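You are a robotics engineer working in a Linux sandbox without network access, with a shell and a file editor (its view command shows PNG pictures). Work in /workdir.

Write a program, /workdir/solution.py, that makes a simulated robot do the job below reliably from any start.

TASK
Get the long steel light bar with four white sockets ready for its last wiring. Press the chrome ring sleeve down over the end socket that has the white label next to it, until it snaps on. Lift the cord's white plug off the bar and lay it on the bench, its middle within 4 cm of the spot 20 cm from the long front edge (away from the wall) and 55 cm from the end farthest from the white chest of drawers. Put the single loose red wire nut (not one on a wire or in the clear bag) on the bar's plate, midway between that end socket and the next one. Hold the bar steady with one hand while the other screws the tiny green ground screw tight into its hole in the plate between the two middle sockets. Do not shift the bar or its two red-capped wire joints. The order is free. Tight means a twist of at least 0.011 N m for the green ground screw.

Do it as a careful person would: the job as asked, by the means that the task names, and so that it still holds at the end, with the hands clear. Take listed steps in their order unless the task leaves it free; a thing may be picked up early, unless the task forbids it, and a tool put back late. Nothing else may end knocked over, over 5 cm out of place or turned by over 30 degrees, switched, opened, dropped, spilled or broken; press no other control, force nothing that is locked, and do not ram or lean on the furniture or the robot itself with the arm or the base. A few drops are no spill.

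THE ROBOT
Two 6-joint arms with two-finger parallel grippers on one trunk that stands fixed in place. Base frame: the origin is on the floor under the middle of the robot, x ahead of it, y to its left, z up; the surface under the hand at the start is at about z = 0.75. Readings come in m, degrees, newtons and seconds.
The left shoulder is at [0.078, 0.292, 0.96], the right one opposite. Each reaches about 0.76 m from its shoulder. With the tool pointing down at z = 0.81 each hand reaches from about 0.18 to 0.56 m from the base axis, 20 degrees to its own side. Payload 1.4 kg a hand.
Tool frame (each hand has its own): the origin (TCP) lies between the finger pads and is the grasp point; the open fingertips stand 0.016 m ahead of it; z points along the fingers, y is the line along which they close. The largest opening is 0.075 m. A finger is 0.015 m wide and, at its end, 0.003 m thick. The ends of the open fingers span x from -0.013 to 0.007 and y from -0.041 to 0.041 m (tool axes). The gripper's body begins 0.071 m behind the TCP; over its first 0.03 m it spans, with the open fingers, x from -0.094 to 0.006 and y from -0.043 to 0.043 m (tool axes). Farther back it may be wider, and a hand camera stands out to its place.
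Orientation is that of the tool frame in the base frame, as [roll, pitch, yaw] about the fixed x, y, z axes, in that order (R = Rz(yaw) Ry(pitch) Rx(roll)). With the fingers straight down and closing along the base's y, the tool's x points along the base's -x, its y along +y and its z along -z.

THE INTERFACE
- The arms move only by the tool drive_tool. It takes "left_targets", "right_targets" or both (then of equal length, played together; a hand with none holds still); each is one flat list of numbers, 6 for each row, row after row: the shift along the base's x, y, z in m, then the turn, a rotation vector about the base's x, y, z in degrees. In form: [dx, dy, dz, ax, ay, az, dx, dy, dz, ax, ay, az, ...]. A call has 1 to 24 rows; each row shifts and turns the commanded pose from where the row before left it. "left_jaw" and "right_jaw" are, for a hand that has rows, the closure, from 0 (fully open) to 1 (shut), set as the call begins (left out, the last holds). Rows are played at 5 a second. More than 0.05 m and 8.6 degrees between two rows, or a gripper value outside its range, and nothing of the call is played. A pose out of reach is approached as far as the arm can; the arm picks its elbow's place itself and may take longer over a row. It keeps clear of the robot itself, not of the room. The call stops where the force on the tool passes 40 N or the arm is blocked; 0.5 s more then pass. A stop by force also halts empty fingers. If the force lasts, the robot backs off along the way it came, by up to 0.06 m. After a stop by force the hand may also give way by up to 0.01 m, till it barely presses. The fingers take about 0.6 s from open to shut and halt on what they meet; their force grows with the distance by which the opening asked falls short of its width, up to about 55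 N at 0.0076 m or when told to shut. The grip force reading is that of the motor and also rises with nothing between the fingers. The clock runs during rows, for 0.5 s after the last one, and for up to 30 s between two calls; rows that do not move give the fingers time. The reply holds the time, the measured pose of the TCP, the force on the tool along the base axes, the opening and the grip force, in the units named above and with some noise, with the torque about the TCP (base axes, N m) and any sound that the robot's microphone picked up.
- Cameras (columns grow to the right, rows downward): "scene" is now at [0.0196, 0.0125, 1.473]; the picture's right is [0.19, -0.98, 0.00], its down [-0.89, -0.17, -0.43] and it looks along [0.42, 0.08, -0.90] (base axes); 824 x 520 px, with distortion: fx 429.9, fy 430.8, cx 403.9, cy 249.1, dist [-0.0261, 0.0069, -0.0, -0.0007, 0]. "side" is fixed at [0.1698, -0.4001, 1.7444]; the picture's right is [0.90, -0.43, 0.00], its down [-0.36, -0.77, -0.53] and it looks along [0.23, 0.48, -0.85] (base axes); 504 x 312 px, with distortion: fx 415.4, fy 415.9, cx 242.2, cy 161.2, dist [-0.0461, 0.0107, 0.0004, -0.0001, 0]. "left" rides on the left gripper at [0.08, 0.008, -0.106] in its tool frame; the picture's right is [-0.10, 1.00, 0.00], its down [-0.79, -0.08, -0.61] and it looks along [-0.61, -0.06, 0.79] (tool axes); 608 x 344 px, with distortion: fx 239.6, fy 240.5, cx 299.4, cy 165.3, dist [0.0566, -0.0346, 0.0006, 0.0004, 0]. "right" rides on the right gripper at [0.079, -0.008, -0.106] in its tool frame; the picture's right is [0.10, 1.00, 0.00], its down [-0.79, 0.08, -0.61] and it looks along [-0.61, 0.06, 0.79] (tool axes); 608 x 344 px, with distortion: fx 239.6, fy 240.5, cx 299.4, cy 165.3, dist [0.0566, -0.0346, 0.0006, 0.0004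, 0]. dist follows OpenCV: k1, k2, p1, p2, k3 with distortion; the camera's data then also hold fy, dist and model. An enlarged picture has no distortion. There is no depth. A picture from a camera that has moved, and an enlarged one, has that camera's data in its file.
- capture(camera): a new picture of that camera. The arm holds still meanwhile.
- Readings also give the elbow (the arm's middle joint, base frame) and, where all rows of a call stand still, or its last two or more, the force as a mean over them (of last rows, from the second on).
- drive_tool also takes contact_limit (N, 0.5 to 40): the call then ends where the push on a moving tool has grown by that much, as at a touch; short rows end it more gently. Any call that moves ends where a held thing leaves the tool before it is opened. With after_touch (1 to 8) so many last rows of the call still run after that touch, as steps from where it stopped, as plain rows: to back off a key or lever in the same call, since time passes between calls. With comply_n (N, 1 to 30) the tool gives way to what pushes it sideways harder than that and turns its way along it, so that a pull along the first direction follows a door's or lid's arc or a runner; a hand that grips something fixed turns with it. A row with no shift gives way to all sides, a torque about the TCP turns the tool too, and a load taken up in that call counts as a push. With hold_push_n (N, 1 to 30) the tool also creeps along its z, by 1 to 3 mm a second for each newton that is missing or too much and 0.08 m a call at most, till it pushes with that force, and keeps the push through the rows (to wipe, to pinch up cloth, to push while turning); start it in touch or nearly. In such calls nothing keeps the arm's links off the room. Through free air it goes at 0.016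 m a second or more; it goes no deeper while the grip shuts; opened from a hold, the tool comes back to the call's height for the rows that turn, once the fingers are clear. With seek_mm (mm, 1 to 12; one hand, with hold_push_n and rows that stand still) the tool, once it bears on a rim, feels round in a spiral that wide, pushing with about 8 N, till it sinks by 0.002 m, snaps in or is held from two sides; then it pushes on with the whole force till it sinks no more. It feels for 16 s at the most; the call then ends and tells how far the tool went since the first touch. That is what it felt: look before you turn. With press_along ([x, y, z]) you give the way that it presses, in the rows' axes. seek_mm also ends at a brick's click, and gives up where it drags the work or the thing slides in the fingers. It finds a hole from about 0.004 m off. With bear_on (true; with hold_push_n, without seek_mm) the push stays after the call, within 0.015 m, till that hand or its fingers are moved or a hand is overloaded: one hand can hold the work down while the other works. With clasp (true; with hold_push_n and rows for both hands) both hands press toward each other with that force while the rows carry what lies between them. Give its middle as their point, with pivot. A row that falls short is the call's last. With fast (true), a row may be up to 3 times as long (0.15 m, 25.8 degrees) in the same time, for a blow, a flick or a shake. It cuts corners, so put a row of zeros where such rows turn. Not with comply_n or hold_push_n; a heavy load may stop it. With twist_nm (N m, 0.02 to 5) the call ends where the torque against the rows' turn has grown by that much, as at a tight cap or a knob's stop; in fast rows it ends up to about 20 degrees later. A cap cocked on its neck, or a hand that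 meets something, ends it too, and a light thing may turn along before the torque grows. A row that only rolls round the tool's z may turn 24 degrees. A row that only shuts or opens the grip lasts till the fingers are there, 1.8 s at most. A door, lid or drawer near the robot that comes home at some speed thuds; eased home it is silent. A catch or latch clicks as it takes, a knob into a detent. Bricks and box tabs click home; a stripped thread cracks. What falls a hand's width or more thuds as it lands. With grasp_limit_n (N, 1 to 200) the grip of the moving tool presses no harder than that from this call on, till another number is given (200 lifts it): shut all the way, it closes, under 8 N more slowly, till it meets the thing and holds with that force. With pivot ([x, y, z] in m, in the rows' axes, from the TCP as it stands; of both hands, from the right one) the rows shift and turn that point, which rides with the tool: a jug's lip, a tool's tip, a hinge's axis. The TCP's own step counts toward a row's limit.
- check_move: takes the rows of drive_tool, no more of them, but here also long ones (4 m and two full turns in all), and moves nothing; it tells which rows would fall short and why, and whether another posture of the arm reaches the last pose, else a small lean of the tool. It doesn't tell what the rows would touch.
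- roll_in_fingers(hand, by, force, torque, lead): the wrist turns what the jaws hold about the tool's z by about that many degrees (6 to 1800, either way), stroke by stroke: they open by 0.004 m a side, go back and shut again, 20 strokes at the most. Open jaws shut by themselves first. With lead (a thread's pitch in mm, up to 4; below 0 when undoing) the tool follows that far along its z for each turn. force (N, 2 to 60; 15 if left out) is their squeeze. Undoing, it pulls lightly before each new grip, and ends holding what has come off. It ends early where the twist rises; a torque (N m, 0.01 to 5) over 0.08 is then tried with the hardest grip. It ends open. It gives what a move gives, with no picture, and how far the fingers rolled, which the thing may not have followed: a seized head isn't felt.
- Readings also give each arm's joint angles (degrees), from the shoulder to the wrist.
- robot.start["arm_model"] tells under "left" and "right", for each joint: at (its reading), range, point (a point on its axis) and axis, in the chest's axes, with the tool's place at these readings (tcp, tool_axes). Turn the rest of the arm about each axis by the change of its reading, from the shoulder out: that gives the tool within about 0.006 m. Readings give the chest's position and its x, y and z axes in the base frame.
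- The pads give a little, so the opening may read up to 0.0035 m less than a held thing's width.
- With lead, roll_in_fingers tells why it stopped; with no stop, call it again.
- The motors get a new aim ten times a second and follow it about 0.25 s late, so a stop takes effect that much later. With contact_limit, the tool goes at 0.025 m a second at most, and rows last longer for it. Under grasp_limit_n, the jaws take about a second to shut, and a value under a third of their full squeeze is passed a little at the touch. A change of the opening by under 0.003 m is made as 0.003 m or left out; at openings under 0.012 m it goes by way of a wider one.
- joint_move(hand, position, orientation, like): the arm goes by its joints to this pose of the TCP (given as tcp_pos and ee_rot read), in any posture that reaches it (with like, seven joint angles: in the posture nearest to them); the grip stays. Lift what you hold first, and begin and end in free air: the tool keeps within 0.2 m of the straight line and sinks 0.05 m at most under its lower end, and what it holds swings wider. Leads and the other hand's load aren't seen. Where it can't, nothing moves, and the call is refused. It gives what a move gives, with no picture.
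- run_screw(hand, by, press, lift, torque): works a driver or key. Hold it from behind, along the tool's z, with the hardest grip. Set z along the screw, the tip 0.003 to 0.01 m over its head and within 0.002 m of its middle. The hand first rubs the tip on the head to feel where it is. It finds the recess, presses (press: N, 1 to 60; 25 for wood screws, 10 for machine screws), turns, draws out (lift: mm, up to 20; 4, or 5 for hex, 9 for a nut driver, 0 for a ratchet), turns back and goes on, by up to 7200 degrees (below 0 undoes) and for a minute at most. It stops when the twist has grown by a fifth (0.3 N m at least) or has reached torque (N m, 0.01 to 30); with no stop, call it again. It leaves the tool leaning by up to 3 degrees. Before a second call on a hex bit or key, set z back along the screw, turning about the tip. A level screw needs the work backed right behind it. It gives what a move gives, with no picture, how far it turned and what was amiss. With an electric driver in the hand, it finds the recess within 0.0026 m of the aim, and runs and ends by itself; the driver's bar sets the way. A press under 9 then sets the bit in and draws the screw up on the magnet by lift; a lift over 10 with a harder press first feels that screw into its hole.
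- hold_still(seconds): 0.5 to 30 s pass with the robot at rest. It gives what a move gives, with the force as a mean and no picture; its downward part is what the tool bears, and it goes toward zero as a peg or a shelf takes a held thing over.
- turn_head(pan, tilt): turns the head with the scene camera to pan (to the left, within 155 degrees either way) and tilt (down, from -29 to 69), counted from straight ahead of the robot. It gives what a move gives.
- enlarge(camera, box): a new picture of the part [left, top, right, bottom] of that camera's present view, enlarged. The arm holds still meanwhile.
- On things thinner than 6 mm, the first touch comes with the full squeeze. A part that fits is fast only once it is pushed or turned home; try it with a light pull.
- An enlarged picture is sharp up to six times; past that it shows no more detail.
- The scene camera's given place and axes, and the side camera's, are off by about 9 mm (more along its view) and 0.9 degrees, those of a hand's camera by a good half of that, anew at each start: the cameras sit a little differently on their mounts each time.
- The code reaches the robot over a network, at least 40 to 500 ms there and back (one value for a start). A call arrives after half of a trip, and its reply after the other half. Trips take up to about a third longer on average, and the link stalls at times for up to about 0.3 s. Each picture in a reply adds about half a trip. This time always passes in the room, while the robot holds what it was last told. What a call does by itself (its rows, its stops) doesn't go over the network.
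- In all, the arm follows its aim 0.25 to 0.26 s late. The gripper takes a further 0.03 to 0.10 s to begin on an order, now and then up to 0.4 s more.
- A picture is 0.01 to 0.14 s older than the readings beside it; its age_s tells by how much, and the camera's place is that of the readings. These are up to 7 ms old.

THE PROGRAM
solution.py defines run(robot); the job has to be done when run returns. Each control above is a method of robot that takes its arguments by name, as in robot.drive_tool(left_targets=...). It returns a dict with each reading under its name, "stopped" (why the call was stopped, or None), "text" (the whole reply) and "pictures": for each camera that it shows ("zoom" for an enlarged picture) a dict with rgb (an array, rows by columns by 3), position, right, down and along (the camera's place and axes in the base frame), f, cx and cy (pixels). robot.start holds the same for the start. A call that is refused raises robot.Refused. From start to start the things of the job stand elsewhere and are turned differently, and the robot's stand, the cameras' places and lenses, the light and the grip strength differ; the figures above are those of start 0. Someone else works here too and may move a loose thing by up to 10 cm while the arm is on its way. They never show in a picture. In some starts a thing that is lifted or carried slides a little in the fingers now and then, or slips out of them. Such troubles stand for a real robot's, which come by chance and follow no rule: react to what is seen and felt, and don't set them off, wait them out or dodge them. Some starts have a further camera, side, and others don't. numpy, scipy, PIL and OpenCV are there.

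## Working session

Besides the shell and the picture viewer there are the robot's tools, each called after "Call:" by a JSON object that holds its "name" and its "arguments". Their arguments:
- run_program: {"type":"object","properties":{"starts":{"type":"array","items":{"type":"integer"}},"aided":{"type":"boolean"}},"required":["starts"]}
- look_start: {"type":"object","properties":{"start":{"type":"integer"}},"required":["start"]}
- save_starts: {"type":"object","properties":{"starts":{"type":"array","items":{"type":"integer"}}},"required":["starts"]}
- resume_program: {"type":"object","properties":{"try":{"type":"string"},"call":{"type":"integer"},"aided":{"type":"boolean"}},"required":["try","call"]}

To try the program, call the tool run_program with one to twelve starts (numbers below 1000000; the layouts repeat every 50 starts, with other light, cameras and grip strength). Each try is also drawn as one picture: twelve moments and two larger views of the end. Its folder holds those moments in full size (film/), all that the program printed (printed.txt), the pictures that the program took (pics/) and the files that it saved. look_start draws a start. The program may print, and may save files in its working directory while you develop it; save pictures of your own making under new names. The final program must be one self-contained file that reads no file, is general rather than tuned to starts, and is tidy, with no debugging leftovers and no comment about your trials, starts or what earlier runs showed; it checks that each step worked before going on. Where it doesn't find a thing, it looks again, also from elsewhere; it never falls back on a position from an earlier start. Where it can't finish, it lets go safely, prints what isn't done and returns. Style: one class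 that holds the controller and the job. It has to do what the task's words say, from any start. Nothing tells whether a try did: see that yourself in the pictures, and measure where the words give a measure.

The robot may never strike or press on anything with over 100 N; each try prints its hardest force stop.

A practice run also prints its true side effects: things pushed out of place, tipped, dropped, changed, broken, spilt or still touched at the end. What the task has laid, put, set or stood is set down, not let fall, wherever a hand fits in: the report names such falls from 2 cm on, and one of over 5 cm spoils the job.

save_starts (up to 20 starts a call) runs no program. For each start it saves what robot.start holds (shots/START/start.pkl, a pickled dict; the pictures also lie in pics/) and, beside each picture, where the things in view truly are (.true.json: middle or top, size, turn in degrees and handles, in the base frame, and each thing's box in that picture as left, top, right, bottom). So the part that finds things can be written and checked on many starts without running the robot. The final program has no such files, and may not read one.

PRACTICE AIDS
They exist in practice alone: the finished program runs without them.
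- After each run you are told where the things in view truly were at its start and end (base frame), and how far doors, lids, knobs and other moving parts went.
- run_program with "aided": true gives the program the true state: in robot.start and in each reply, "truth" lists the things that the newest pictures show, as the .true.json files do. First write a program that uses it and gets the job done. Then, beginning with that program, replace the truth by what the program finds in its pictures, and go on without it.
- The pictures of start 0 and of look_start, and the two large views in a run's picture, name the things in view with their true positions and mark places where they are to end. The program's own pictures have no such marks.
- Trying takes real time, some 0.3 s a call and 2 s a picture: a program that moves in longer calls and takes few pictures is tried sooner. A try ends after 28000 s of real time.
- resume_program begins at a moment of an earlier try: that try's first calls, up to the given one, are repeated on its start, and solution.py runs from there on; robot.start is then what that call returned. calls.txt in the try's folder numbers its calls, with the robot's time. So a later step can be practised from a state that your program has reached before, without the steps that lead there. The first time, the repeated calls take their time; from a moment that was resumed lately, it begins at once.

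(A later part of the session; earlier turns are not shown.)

View /workdir/v/a.png

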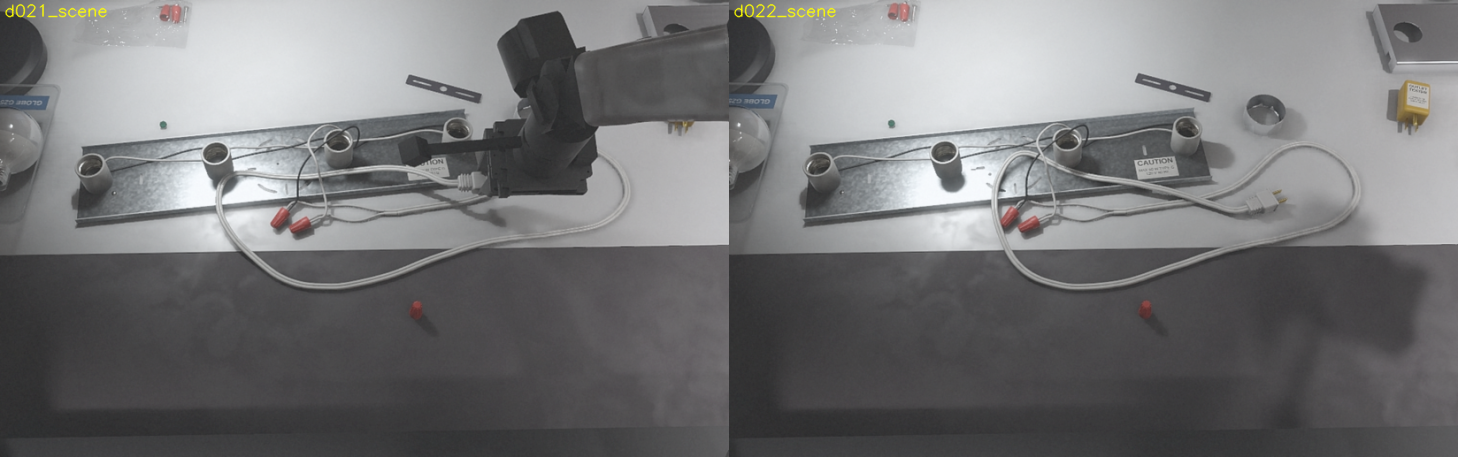

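```bash
cd /workdir; ls; cat job.py
```

```text
__pycache__
ba.py
ba2.pkl
ba2.py
ba7.pkl
barm.py
dev.py
devlib.py
fiterr.py
heavy
job.py
ortho.py
pics
pl.py
res7.pkl
runs
shots
solution.py
start0
t1.py
t2.py
t3.py
t4.py
t5.py
t6.py
t7.py
tl.py
trk.py
v
"""Gets the light bar ready for its last wiring: ground screw, chrome sleeve, plug and wire nut."""
from types import SimpleNamespace as Record

import cv2
import numpy as np
from scipy.spatial.transform import Rotation

MM = 0.001
BENCH = 0.75
UP = np.array([0.0, 0.0, 1.0])

# The bar, in its own frame: x along it toward the label, z up from the bench.
SOCKETS = np.array([-217.5, -72.5, 72.5, 217.5]) * MM
SOCKET_TOP = 40.5 * MM
PLATE = 1.5 * MM
GROUND_HOLE = np.array([-23.4 * MM, -12.6 * MM, PLATE])
LABEL = np.array([179 * MM, -27.65 * MM, PLATE])

# The screw.
SCREW_HEIGHT = 6 * MM

SLEEVE_RADIUS = 25 * MM
SLEEVE_HEIGHT = 22 * MM

# The gripper, in the tool's frame.
TIP = 16 * MM
PAD_FRONT = 5.5 * MM
OPEN = 75 * MM
PAD_CORNERS = np.array([[PAD_FRONT, side * OPEN / 2, TIP] for side in (-1, 1)])
JOINTS = [0, 1, 3, 4, 5, 6]


class Failed(Exception):
    """A step can't be finished."""


# ---------------------------------------------------------------- geometry

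def rigid(place=(0, 0, 0), turn=np.eye(3)):
    pose = np.eye(4)
    pose[:3, :3], pose[:3, 3] = turn, place
    return pose


def spin(vector):
    return Rotation.from_rotvec(vector).as_matrix()


def about_z(degrees):
    return spin(np.radians(degrees) * UP)


def rotvec(turn):
    return Rotation.from_matrix(turn).as_rotvec()


def put(pose, points):
    return np.asarray(points, float) @ pose[:3, :3].T + pose[:3, 3]


def heading(vector):
    return np.degrees(np.arctan2(vector[1], vector[0]))


def level(degrees):
    return about_z(degrees)[:, 0]


def wrap(degrees, period=360):
    return (degrees + period / 2) % period - period / 2


def size(vector):
    return float(np.linalg.norm(vector))


def motion(twist, pivot):
    """The rigid motion that turns about the pivot by twist[3:] and shifts by twist[:3]."""
    turn = spin(twist[3:])
    return rigid(pivot - turn @ pivot + twist[:3], turn)


def tool_at(tip, yaw, lean=0.0, toward=None):
    """The tool's pose with its fingertips at tip, its camera looking to yaw and its fingers leaning."""
    axis = np.cross(level(yaw if toward is None else toward), UP)
    turn = spin(np.radians(lean) * axis) @ about_z(yaw) @ np.diag([-1.0, 1.0, -1.0])
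    return rigid(np.asarray(tip) - TIP * turn[:, 2], turn)


def forward(arm, angles):
    """The tool's pose at these joint angles, and how it shifts and turns with each of them."""
    pose, points, axes = np.eye(4), [], []
    for point, axis, angle in zip(arm.points, arm.axes, angles - arm.zero):
        points.append(put(pose, point))
        axes.append(pose[:3, :3] @ axis)
        pose = pose @ motion(np.r_[0, 0, 0, angle * axis], point)
    pose = pose @ arm.home
    return pose, np.vstack([np.cross(axes, pose[:3, 3] - points).T, np.transpose(axes)])


def difference(goal, pose):
    return np.r_[goal[:3, 3] - pose[:3, 3], rotvec(goal[:3, :3] @ pose[:3, :3].T)]


def inverse(arm, goal, angles):
    """The joint angles that come nearest to the goal, and by how much they miss it."""
    scale = np.array([1, 1, 1, 0.3, 0.3, 0.3])
    for _ in range(40):
        pose, jacobian = forward(arm, angles)
        miss, jacobian = scale * difference(goal, pose), scale[:, None] * jacobian
        if size(miss) < 1e-6:
            break
        step = np.linalg.solve(jacobian.T @ jacobian + 1e-6 * np.eye(6), jacobian.T @ miss)
        angles = np.clip(angles + step * min(1, 0.3 / np.abs(step).max()), *arm.limits.T)
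    return angles, size(miss)


# ---------------------------------------------------------------- pictures

def make_view(picture):
    """A picture without distortion, with its camera's pose (x right, y down, z ahead)."""
    rgb, f, cx, cy = picture["rgb"], picture["f"], picture["cx"], picture["cy"]
    if "dist" in picture:
        lens = np.array([[f, 0, cx], [0, picture.get("fy", f), cy], [0, 0, 1]])
        ideal = np.array([[f, 0, cx], [0, f, cy], [0, 0, 1]])
        maps = cv2.initUndistortRectifyMap(lens, picture["dist"], None, ideal, rgb.shape[1::-1], cv2.CV_32FC1)
        rgb = cv2.remap(rgb, *maps, cv2.INTER_CUBIC, borderMode=cv2.BORDER_REPLICATE)
    axes = Rotation.from_matrix(np.transpose([picture[k] for k in ("right", "down", "along")])).as_matrix()
    return Record(rgb=rgb, f=f, centre=np.array([cx, cy]), pose=rigid(picture["position"], axes),
                  hidden=np.zeros(rgb.shape[:2], bool))


def project(view, points):
    local = (np.asarray(points) - view.pose[:3, 3]) @ view.pose[:3, :3]
    return view.centre + view.f * local[..., :2] / np.maximum(local[..., 2:], 1e-3)


def rays(view, pixels):
    flat = (np.asarray(pixels, float) - view.centre) / view.f
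    return np.concatenate([flat, np.ones_like(flat[..., :1])], -1) @ view.pose[:3, :3].T


def on_level(view, pixels, z):
    ray = rays(view, pixels)
    return view.pose[:3, 3] + ray * (z - view.pose[2, 3]) / np.minimum(ray[..., 2:], -1e-3)


def sample(image, pixels, method=cv2.INTER_LINEAR):
    pixels = pixels.astype(np.float32)
    return np.concatenate([cv2.remap(image, part, None, method)
                           for part in np.array_split(pixels, len(pixels) // 30000 + 1)])


def visible(view, pixels):
    inside = np.all((pixels > 2) & (pixels < np.array(view.hidden.shape[::-1]) - 3), -1)
    column, row = np.where(inside[..., None], pixels, 0).round().astype(int).T
    return inside & ~view.hidden[row, column].T


def gradients(view):
    """The slope of the picture's brightness, or of its tint (if it has one) where that is steeper."""
    def slope_of(image):
        return np.dstack([cv2.Sobel(image, cv2.CV_32F, 1, 0), cv2.Sobel(image, cv2.CV_32F, 0, 1)]) / 8

    slope = slope_of(cv2.GaussianBlur(np.sqrt(view.rgb.astype(np.float32).mean(2) + 4), (0, 0), 0.8))
    if hasattr(view, "tint"):
        tint = slope_of(view.tint)
        slope = np.where(np.linalg.norm(tint, axis=2, keepdims=True) > np.linalg.norm(slope, axis=2, keepdims=True),
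                         tint, slope)
    slope[view.hidden] = 0
    return slope


def doubled(vectors, floor=0.0):
    """Directions with their angle doubled, so that opposite ones agree; short ones fade out."""
    x, y = vectors[..., 0], vectors[..., 1]
    return np.stack([x * x - y * y, 2 * x * y], -1) / (x * x + y * y + floor ** 2 + 1e-12)[..., None]


# An outline is an array with a row for each edge point: its place, its tangent and its weight.

def circle(centre, radius, count, weight=1.0):
    angle = np.linspace(0, 2 * np.pi, count, endpoint=False) + 0.1
    out = np.c_[np.cos(angle), np.sin(angle), 0 * angle]
    return np.c_[centre + radius * out, np.cross(UP, out), np.full(count, weight)]


def polyline(corners, spacing, weight=1.0):
    rows = []
    for a, b in zip(np.array(corners[:-1], float), np.array(corners[1:], float)):
        count = max(1, round(size(b - a) / spacing))
        rows += [np.r_[a + (b - a) * (k + 0.5) / count, (b - a) / size(b - a), weight] for k in range(count)]
    return np.array(rows)


def placed(outline, pose):
    return np.c_[put(pose, outline[:, :3]), outline[:, 3:6] @ pose[:3, :3].T, outline[:, 6]]


def facing(outline, centre, eye):
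    """Which points of a circle lie on the side that is turned to the eye."""
    return ((outline[:, :2] - centre[:2]) * (eye[:2] - outline[:, :2])).sum(1) > 0


def wall_lines(foot, radius, heights, eye, weight):
    """The two outermost lines of an upright cylinder, as seen from the eye."""
    half = np.degrees(np.arccos(min(1, radius / size((eye - foot)[:2]))))
    return [polyline([foot + radius * level(heading(eye - foot) + side * half) + z * UP for z in heights], 5 * MM, weight)
            for side in (-1, 1)]


def bar_outline(pose, view):
    """The edges of the bar that the camera can see."""
    eye, parts = put(np.linalg.inv(pose), view.pose[:3, 3]), []
    for x in SOCKETS:
        top = np.array([x, 0, SOCKET_TOP])
        far, near = circle(top, 17 * MM, 28, 1.5), circle(top, 16.45 * MM, 28)
        parts += [far[~facing(far, top, eye)], near[facing(near, top, eye)], circle(top, 14.75 * MM, 28, 1.5)]
        parts += wall_lines(top * [1, 1, 0], 17.05 * MM, (8 * MM, 38 * MM), eye, 1.5)
    parts += [circle(GROUND_HOLE, 1.95 * MM, 10), circle([-2.3 * MM, 1.7 * MM, PLATE], 1.45 * MM, 8, 0.7)]
    label = [LABEL + [x * 25.4 * MM, y * 14.25 * MM, 0] for x, y in ((-1, -1), (1, -1), (1, 1), (-1, 1), (-1, -1))]
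    parts.append(polyline(label, 5 * MM, 1.5))
    for side in (-1, 1):
        foot = 0 if side * eye[1] > 52 * MM else PLATE
        for y, z, weight in ((52.2 * MM, 8.3 * MM, 0.9), (52 * MM, foot, 0.4)):
            parts.append(polyline([(x * MM, side * y, z) for x in (-241, 241)], 8 * MM, weight))
        parts.append(polyline([(side * 241 * MM, y * MM, PLATE) for y in (-45, 45)], 6.5 * MM))
        for x in (166, 169.7):
            parts.append(polyline([(side * x * MM, y * MM, PLATE) for y in (-8.5, 3.5)], 3 * MM))
    outline = np.vstack(parts)
    for x in SOCKETS:
        sight, socket = eye - outline[:, :3], [x, 0] - outline[:, :2]
        nearest = np.clip((socket * sight[:, :2]).sum(1) / (sight[:, :2] ** 2).sum(1),
                          0, np.maximum((SOCKET_TOP - outline[:, 2]) / sight[:, 2], 0))
        clear = np.linalg.norm(socket - nearest[:, None] * sight[:, :2], axis=1) > 16.5 * MM
        outline = outline[clear | (outline[:, 2] > SOCKET_TOP - MM)]
    return placed(outline, pose)


def screw_outline(pose, view):
    """The edges of the screw's hexagon head and washer; the pose is that of the middle of its top."""
    eye = put(np.linalg.inv(pose), view.pose[:3, 3])
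    corners = [4.456 * MM * level(angle) for angle in range(30, 400, 60)]
    foot = polyline([corner - 2.52 * MM * UP for corner in corners], 0.6 * MM, 0.5)
    washer = np.vstack([circle(-depth * MM * UP, 4.55 * MM, 40, 0.7) for depth in (2.52, 3.25)])
    turned_to_eye = (np.cross(foot[:, 3:6], UP) * (eye - foot[:, :3])).sum(1) > 0.2 * size(eye)
    return placed(np.vstack([polyline(corners, 0.6 * MM), foot[turned_to_eye],
                             washer[facing(washer, np.zeros(3), eye)]]), pose)


def sleeve_outline(pose, view):
    """The edges of the sleeve; the pose is that of the middle of its lower end."""
    eye, foot = put(np.linalg.inv(pose), view.pose[:3, 3]), np.zeros(3)
    outside, lip = circle(foot, SLEEVE_RADIUS, 60), circle(1.5 * MM * UP, SLEEVE_RADIUS - 2.2 * MM, 60, 0.5)
    rim = [circle(SLEEVE_HEIGHT * UP, SLEEVE_RADIUS - wall, 70, weight) for wall, weight in ((0.8 * MM, 1), (0, 0.7))]
    return placed(np.vstack([*rim, outside[facing(outside, foot, eye)], lip[~facing(lip, foot, eye)]]), pose)


def seen_edges(view, outline):
    """Where the outline's points lie in the picture, their normals there and their pixels per metre."""
    pixels = project(view, outline[:, :3])
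    along = project(view, outline[:, :3] + 1e-4 * outline[:, 3:6]) - pixels
    length = np.linalg.norm(along, axis=1) + 1e-9
    return pixels, along[:, ::-1] * [-1, 1] / length[:, None], length * 1e4


def moved_pixels(view, points, twists, pivot):
    """The points' pixels after each of these motions."""
    turns = (view.pose[:3, :3].T @ spin(twists[:, 3:])).astype(np.float32)
    origins = ((pivot + twists[:, :3] - view.pose[:3, 3]) @ view.pose[:3, :3]).astype(np.float32)
    local = (points - pivot).astype(np.float32) @ turns.transpose(0, 2, 1) + origins[:, None]
    return view.centre.astype(np.float32) + np.float32(view.f) * local[..., :2] / np.maximum(local[..., 2:], 1e-3)


def search(view, slope, outline, pivot, spread, count, random):
    """Anneals a swarm of guesses, in units of the spread, toward the best match of edge directions."""
    pixels, normals, scale = seen_edges(view, outline)
    near = np.flatnonzero(np.all((pixels > -40) & (pixels < np.array(slope.shape[1::-1]) + 40), 1))
    guesses = random.normal(size=(count, spread.shape[1]))
    guesses[0] = 0
    if len(near) < 8:
        return guesses[0]
    wanted = doubled(normals) * (outline[:, 6] * np.sqrt(scale / np.median(scale[near])))[:, None]
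    directions, jitter = doubled(slope, 0.15), 0.35 * (6000 / max(count, 6000)) ** 0.3
    for blur, keep, children in ((4, 400, 10), (3, 200, 12), (2.2, 120, 16), (1.6, 60, 24), (1.1, 30, 30),
                                 (0.8, 10, 60), (0.6, 1, 0)):
        used = random.permutation(near)[:max(120, 2000000 // len(guesses))]
        field = cv2.GaussianBlur(directions, (0, 0), blur)
        score = np.concatenate([
            np.einsum("npk,pk->n", sample(field, moved_pixels(view, outline[used, :3], part @ spread.T, pivot)),
                      wanted[used].astype(np.float32))
            for part in np.array_split(guesses, len(guesses) // 4000 + 1)])
        best = guesses[np.argsort(0.004 * (guesses ** 2).sum(1) - score / max(score.max(), 1e-6))[:keep]]
        young = np.repeat(best, children, 0)
        apart = best[random.integers(keep, size=len(young))] - best[random.integers(keep, size=len(young))]
        young += (0.25 * apart * random.random((len(young), 1))
                  + jitter * random.normal(size=young.shape) * random.random((len(young), 1)))
        guesses, jitter = np.vstack([best, young]), jitter * 0.6
    return guesses[0]


def nearest_edges(view, slope, outline, reach):
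    """The picture's edge next to each point of the outline, sought along its normal."""
    pixels, normals, _ = seen_edges(view, outline)
    steps = np.arange(-reach, reach + 0.01, 0.25)
    probes = sample(slope, pixels[:, None] + normals[:, None] * steps[:, None], cv2.INTER_CUBIC)
    across = np.abs((probes * normals[:, None]).sum(2))
    along = np.abs((probes * (normals[:, None, ::-1] * [1, -1])).sum(2))
    peak = (across > 2 * along) & (across > 0.05)
    peak[:, 1:-1] &= (across[:, 1:-1] >= across[:, :-2]) & (across[:, 1:-1] > across[:, 2:])
    peak[:, [0, -1]] = False
    strength = peak * np.sqrt(across) * np.exp(-0.5 * (steps / (0.7 * reach)) ** 2)
    shown = visible(view, pixels)
    return pixels + normals * steps[strength.argmax(1), None], normals, shown & peak.any(1), shown


def fit(view, outline, pivot, spread, random, count=6000, slack=1.0):
    """Moves the outline onto the picture's edges. The spread's columns are the twists it may make.

    Gives the motion, its information matrix, the count of points that match and their share of those in view.
    """
    slope = gradients(view)
    guess = search(view, slope, outline, pivot, spread, count, random) if count else np.zeros(spread.shape[1])
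    information, matched, shown = np.zeros((6, 6)), 0, np.zeros(1)
    for reach in (3, 2, 1.5, 1.5):
        edges, normals, found, shown = nearest_edges(
            view, slope, placed(outline, motion(spread @ guess, pivot)), reach * slack)
        if found.sum() < 6:
            break
< truncated lines 361-455 >
...lain, bright ground, or None."""
    grey = cv2.resize(view.rgb.astype(np.float32).mean(2), None, fx=3, fy=3, interpolation=cv2.INTER_CUBIC)
    column, row = np.meshgrid(np.arange(grey.shape[1]), np.arange(grey.shape[0]))
    window = (np.abs(column - 3 * guess[0]) < 0.33 * view.f) & (np.abs(row - 3 * guess[1]) < 0.33 * view.f)
    dark, bright = np.percentile(grey[window], [1, 60])
    _, labels = cv2.connectedComponents(((grey < (dark + bright) / 2) & window).astype(np.uint8))
    foot = labels[row[window].max()]
    if bright < dark + 40 or not foot.any():
        return None
    finger = labels == np.bincount(foot[foot > 0]).argmax()
    corner = np.argmax(np.where(finger, 0.8 * inward * column - row, -np.inf))
    x, y = column.flat[corner], row.flat[corner]
    ground = (np.hypot(column - x, row - y) < 0.09 * view.f) & (row < y - 0.02 * view.f)
    if not ground.any() or grey[ground].min() < dark + 0.7 * (bright - dark):
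        return None
    return (np.array([x, y]) + 0.5) / 3 - 0.5


def gripper_hulls(width):
    """Corner points of the two fingers and of the gripper's body."""
    finger = np.array([(6, 0, 16), (-8, 0, 16), (6, 4, 16), (-8, 4, 16), (-39, 0, -21), (-59, 0, -47),
                       (6, 9, -15), (6, 18, -32), (6, 24, -64), (6, 0, -64), (-59, 24, -64)]) * MM
    body = np.array([(x, y, z) for x in (-94, 6) for y in (-43, 43) for z in (-68, -80)]) * MM
    return [(finger + [0, width / 2, 0]) * [1, side, 1] for side in (-1, 1)] + [body]


class Job:
    def __init__(self, robot):
        self.robot = robot
        self.now = dict(robot.start)
        self.random = np.random.default_rng(0)
        self.left, self.right = self.model_arm("left"), self.model_arm("right")
        self.bar = None

    # ------------------------------------------------------------ the arms

    def model_arm(self, name):
        """An arm's kinematics and camera mount. Its errors are six joint offsets and a shift."""
        model = self.now["arm_model"][name]
        chest = rigid(self.now["chest position"], np.transpose(self.now["chest axes"]))
        axes = np.array(model["axis"])[JOINTS] @ chest[:3, :3].T
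        home = chest @ rigid(model["tcp"], np.transpose(model["tool_axes"]))
        home[:3, :3] = Rotation.from_matrix(home[:3, :3]).as_matrix()
        whole = make_view(self.now["pictures"][name])
        lens = np.linalg.inv(home) @ whole.pose
        zero = np.radians(model["at"])[JOINTS]
        return Record(name=name, points=put(chest, model["point"])[JOINTS], zero=zero, home=home,
                      axes=axes / np.linalg.norm(axes, axis=1, keepdims=True),
                      limits=np.radians(model["range"])[JOINTS], lens=lens, mount=lens, reading=home,
                      errors=np.zeros(9), seen_at=zero, whole=whole,
                      doubt=np.diag(np.r_[np.radians([1.2, 0.8, 0.8, 0.8, 0.8, 3.5]), [0.012, 0.012, 0.008]] ** 2))

    def call(self, control, **arguments):
        reply = getattr(self.robot, control)(**arguments)
        self.now.update(reply)
        for arm in (self.left, self.right):
            if arm.name + "_tcp_pos" in reply:
                turn = Rotation.from_euler("xyz", reply[arm.name + "_ee_rot"], degrees=True).as_matrix()
                arm.reading = rigid(reply[arm.name + "_tcp_pos"], turn)
        return reply

    def read(self, arm, what):
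        return np.array(self.now[f"{arm.name}_{what}"])

    def angles(self, arm):
        """The joint angles as they truly stand."""
        return inverse(arm, arm.reading, np.radians(self.read(arm, "joint angles"))[JOINTS])[0] + arm.errors[:6]

    def pose(self, arm):
        """The tool's true pose."""
        return rigid(arm.errors[6:]) @ forward(arm, self.angles(arm))[0]

    def tip(self, arm):
        return put(self.pose(arm), TIP * UP)

    def solve(self, arm, goal):
        """The true joint angles for a true pose, and by how much they miss it."""
        goal = rigid(-arm.errors[6:]) @ goal
        bearing = heading(goal[:3, 3] - arm.points[0])
        roll, sense = np.clip(wrap(heading(-goal[:3, 0]) - bearing), -110, 110), arm.axes[0, 2]
        return inverse(arm, goal, np.radians([sense * bearing, 45, 90, 45, 90, -sense * roll]))

    def reachable(self, arm, goal):
        angles, miss = self.solve(arm, goal)
        read = angles - arm.errors[:6]
        room = np.degrees(np.minimum(read - arm.limits[:, 0], arm.limits[:, 1] - read))
        return miss < 1e-4 and room.min() > 2 and room[2] > 16

    def as_read(self, arm, goal):
        """What the readings say when the tool truly stands at the goal."""
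        angles, _ = self.solve(arm, goal)
        return (forward(arm, angles - arm.errors[:6])[0] @ np.linalg.inv(forward(arm, angles)[0])
                @ rigid(-arm.errors[6:]) @ goal)

    def upright(self, arm, tip, yaw, least=0):
        """The most upright pose in reach with the fingertips at tip; it leans away from the shoulder."""
        for lean in np.arange(least, 45, 1.0):
            goal = tool_at(tip, yaw, lean, heading(tip - arm.points[0]))
            if self.reachable(arm, goal):
                return goal
        raise Failed(f"the {arm.name} hand can't reach {np.round(tip, 2)}")

    def bearing(self, arm, point):
        return heading(point - arm.points[0])

    def play(self, arm, rows, width=None, **options):
        """Plays rows of shifts and turns (m and radians), up to the first stop."""
        rows = np.reshape(rows, (-1, 6)) * [1, 1, 1, *[np.degrees(1)] * 3]
        if width is not None:
            options[arm.name + "_jaw"] = float(np.clip(1 - width / OPEN, 0, 1))
        for first in range(0, len(rows), 24):
            reply = self.call("drive_tool", **{arm.name + "_targets": rows[first:first + 24].ravel().tolist()}, **options)
            if reply["stopped"]:
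                break
        return reply

    def move(self, arm, *goals, step=0.025, rest=1, **options):
        """Moves in straight lines through true poses."""
        rows, last = [], arm.reading
        for goal in goals:
            aim = self.as_read(arm, goal)
            way = difference(aim, last)
            count = int(np.ceil(max(size(way[:3]) / step, size(way[3:]) / min(0.12, 6 * step), 1)))
            rows, last = rows + [way / count] * count, aim
        return self.play(arm, rows + [np.zeros(6)] * rest, **options)

    def settle(self, arm, goal, aside=1.0 * MM, height=1.0 * MM, tries=14, **options):
        """Creeps up on a pose against the joints' friction; tells whether the fingertips got there."""
        for left in range(tries, -1, -1):
            miss, turn = put(goal, TIP * UP) - self.tip(arm), difference(goal, self.pose(arm))[3:]
            turn = turn * (size(turn) > np.radians(1.5))
            if size(miss[:2]) < aside and abs(miss[2]) < height and not turn.any():
                return True
            if left:
                count = int(np.clip(size(miss) / (2 * MM), 3, 10))
                self.play(arm, [0.6 * np.r_[miss, turn] / count] * count + [np.zeros(6)], **options)
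        return False

    def swing(self, arm, goal, **options):
        """Goes through free air by the joints, so that every pose on the way is in reach."""
        start, end = self.angles(arm), self.solve(arm, goal)[0]
        count = int(np.abs(end - start).max() / np.radians(4)) + 1
        poses = [forward(arm, start + (end - start) * k / count - arm.errors[:6])[0] for k in range(count + 1)]
        rows = []
        for before, after in zip(poses, poses[1:]):
            way = difference(after, before)
            parts = int(max(size(way[:3]) / 0.04, size(way[3:]) / 0.14)) + 1
            rows += [way / parts] * parts
        return self.play(arm, rows + [np.zeros(6)], **options)

    def set_jaws(self, arm, width, **options):
        self.play(arm, np.zeros((3, 6)), width, **options)
        return float(self.read(arm, "width"))

    # ------------------------------------------------------------ the cameras

    def look(self, arm, at=None, zoom=1.0):
        """A picture from a hand, enlarged round a point if one is given."""
        if at is None:
            view = make_view(self.robot.capture(camera=arm.name)["pictures"][arm.name])
        else:
            whole = arm.whole
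            whole.pose = self.pose(arm) @ arm.mount
            view = self.enlarged(arm.name, whole, at, zoom)
        arm.reading = view.pose @ np.linalg.inv(arm.lens)
        view.pose = self.pose(arm) @ arm.mount
        hidden = np.zeros(view.hidden.shape, np.uint8)
        for hull in gripper_hulls(float(self.read(arm, "width"))):
            corners = cv2.convexHull(project(view, put(self.pose(arm), hull)).astype(np.int32))
            cv2.fillConvexPoly(hidden, corners, 1)
        view.hidden = cv2.dilate(hidden, np.ones((5, 5))) > 0
        return view

    def enlarged(self, camera, whole, at, zoom):
        frame = np.array(whole.rgb.shape[1::-1])
        corner = np.clip(project(whole, at) - frame / zoom / 2, 0, frame - frame / zoom)
        box = np.r_[corner, corner + frame / zoom].round().astype(int).tolist()
        return make_view(self.robot.enlarge(camera=camera, box=box)["pictures"]["zoom"])

    def plain_ground_poses(self, arm):
        """Poses over the bar from which the fingertips show against bright bench, the best first."""
        grey = self.overview.rgb.astype(np.float32).mean(2)
        patch = np.array([(x, y) for x in np.arange(-14, 15, 2) for y in np.arange(-14, 15, 2)])
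        eye, poses = Record(**vars(arm.whole)), []
        for x in np.arange(-0.2, 0.21, 0.025):
            tip = put(self.bar, [x, 0, 0.11])
            bearing = self.bearing(arm, tip)
            for lean in (15, 25):
                for yaw in (bearing, bearing / 2, 0):
                    pose = tool_at(tip - 0.02 * level(bearing), yaw, lean, bearing)
                    eye.pose = pose @ arm.mount
                    ground = on_level(eye, project(eye, put(pose, PAD_CORNERS))[:, None] + patch, BENCH)
                    shade = sample(grey, project(self.overview, ground))
                    if self.reachable(arm, pose):
                        poses.append((shade.min() / (shade.mean() + 20) - 0.002 * abs(bearing), pose))
        return [pose for _, pose in sorted(poses, key=lambda entry: -entry[0])]

    def calibrate(self, arm):
        """Finds where the camera truly sits from the open fingers' corners, and then where the hand is."""
        sights, tried = [None, None], []
        for pose in self.plain_ground_poses(arm):
            if any(size(difference(pose, other)[:3]) < 0.03 for other in tried) or len(tried) == 6:
                continue
            tried.append(pose)
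            self.swing(arm, pose, width=OPEN)
            view = self.look(arm, put(self.pose(arm), PAD_CORNERS.mean(0)), 2.6)
            view.pose = arm.lens
            for k, guess in enumerate(project(view, PAD_CORNERS)):
                pixel = pad_corner(view, guess, 1 - 2 * k)
                if pixel is not None:
                    sights[k] = rays(view, pixel) / size(rays(view, pixel))
            if any(sight is None for sight in sights):
                continue
            normal = np.cross(*sights) / size(np.cross(*sights))
            turn = spin(np.cross(normal, normal * [1, 0, 1]))
            across = [np.eye(3) - np.outer(turn @ sight, turn @ sight) for sight in sights]
            place = np.linalg.solve(sum(across), sum(a @ corner for a, corner in zip(across, PAD_CORNERS)))
            if abs(normal[1]) < 0.04 and size(place - arm.lens[:3, 3]) < 0.035:
                arm.mount = rigid(place, turn @ arm.lens[:3, :3])
                if self.locate(arm).located:
                    return
        raise Failed(f"the {arm.name} hand's camera can't be calibrated")

    def locate(self, arm, view=None):
        """Learns the arm's errors from how the bar lies in the hand's picture; gives the picture."""
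        view = view or self.look(arm)
        angles, pose = self.angles(arm), self.pose(arm)
        travel = np.abs(angles - arm.errors[:6] - arm.seen_at)
        drift = np.r_[np.radians(0.1) + 0.012 * travel, np.full(3, 0.3 * MM + 0.002 * travel[:4].max())]
        doubt = arm.doubt + np.diag(drift ** 2)
        jacobian = np.c_[forward(arm, angles)[1], np.eye(6, 3)]
        spread = np.linalg.cholesky(jacobian @ doubt @ jacobian.T)
        outline = bar_outline(self.bar, view)
        for wider, count in ((1, 40000 if size(spread[:3]) > 0.012 else 6000), (2, 60000)):
            result = fit(view, outline, pose[:3, 3], wider * spread, self.random, count)
            if result.matched >= 50 and result.share > 0.5:
                break
        else:
            view.located = False
            return view
        truly = np.linalg.inv(result.motion) @ pose
        gain = doubt @ jacobian.T @ np.linalg.inv(jacobian @ doubt @ jacobian.T)
        for _ in range(3):
            arm.errors = arm.errors + gain @ difference(truly, self.pose(arm))
        arm.doubt = np.linalg.inv(np.linalg.inv(doubt) + 0.2 * jacobian.T @ result.information @ jacobian)
        arm.seen_at = self.angles(arm) - arm.errors[:6]
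        view.pose, view.located = self.pose(arm) @ arm.mount, True
        return view

    # ------------------------------------------------------------ the survey

    def park(self, arm):
        """Takes a hand up and to its own side, out of the head's view of the work."""
        tip = np.array([0.3, 0.44 * np.sign(arm.points[0, 1]), BENCH + 0.2])
        self.swing(arm, self.upright(arm, tip, self.bearing(arm, tip)))

    def survey(self):
        for arm in (self.left, self.right):
            self.park(arm)
        self.call("turn_head", pan=0, tilt=58)
        whole = make_view(self.robot.capture(camera="scene")["pictures"]["scene"])
        found = find_bar(whole, self.random)
        view = self.enlarged("scene", whole, found.pose[:3, 3], 2.2)
        best = None
        for way in (0, 180):
            pose = found.pose @ rigid(turn=about_z(way))
            result = fit(view, bar_outline(pose, view), pose[:3, 3], np.diag([2, 2, 5, 15, 15, 8]) * MM, self.random)
            if best is None or result.matched > best.matched:
                best, best.pose = result, result.motion @ pose
        self.bar = rigid([*best.pose[:2, 3], BENCH], about_z(heading(best.pose[:3, 0])))
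        self.overview = view
        view.pose = self.bar @ np.linalg.inv(best.pose) @ view.pose

    # ------------------------------------------------------------ the ground screw

    def measure_screw(self, arm, guess, turn=np.eye(3)):
        """The pose of the top of the screw's head from a close picture, or None."""
        view = self.look(arm, guess, 8)
        best = fit_screw(view, guess, turn, self.random)
        self.debug(view, "screw", best and screw_outline(best.pose, view), best)
        return best.pose if best and best.share > 0.5 and best.matched > 25 else None

    def debug(self, *a):
        pass
```

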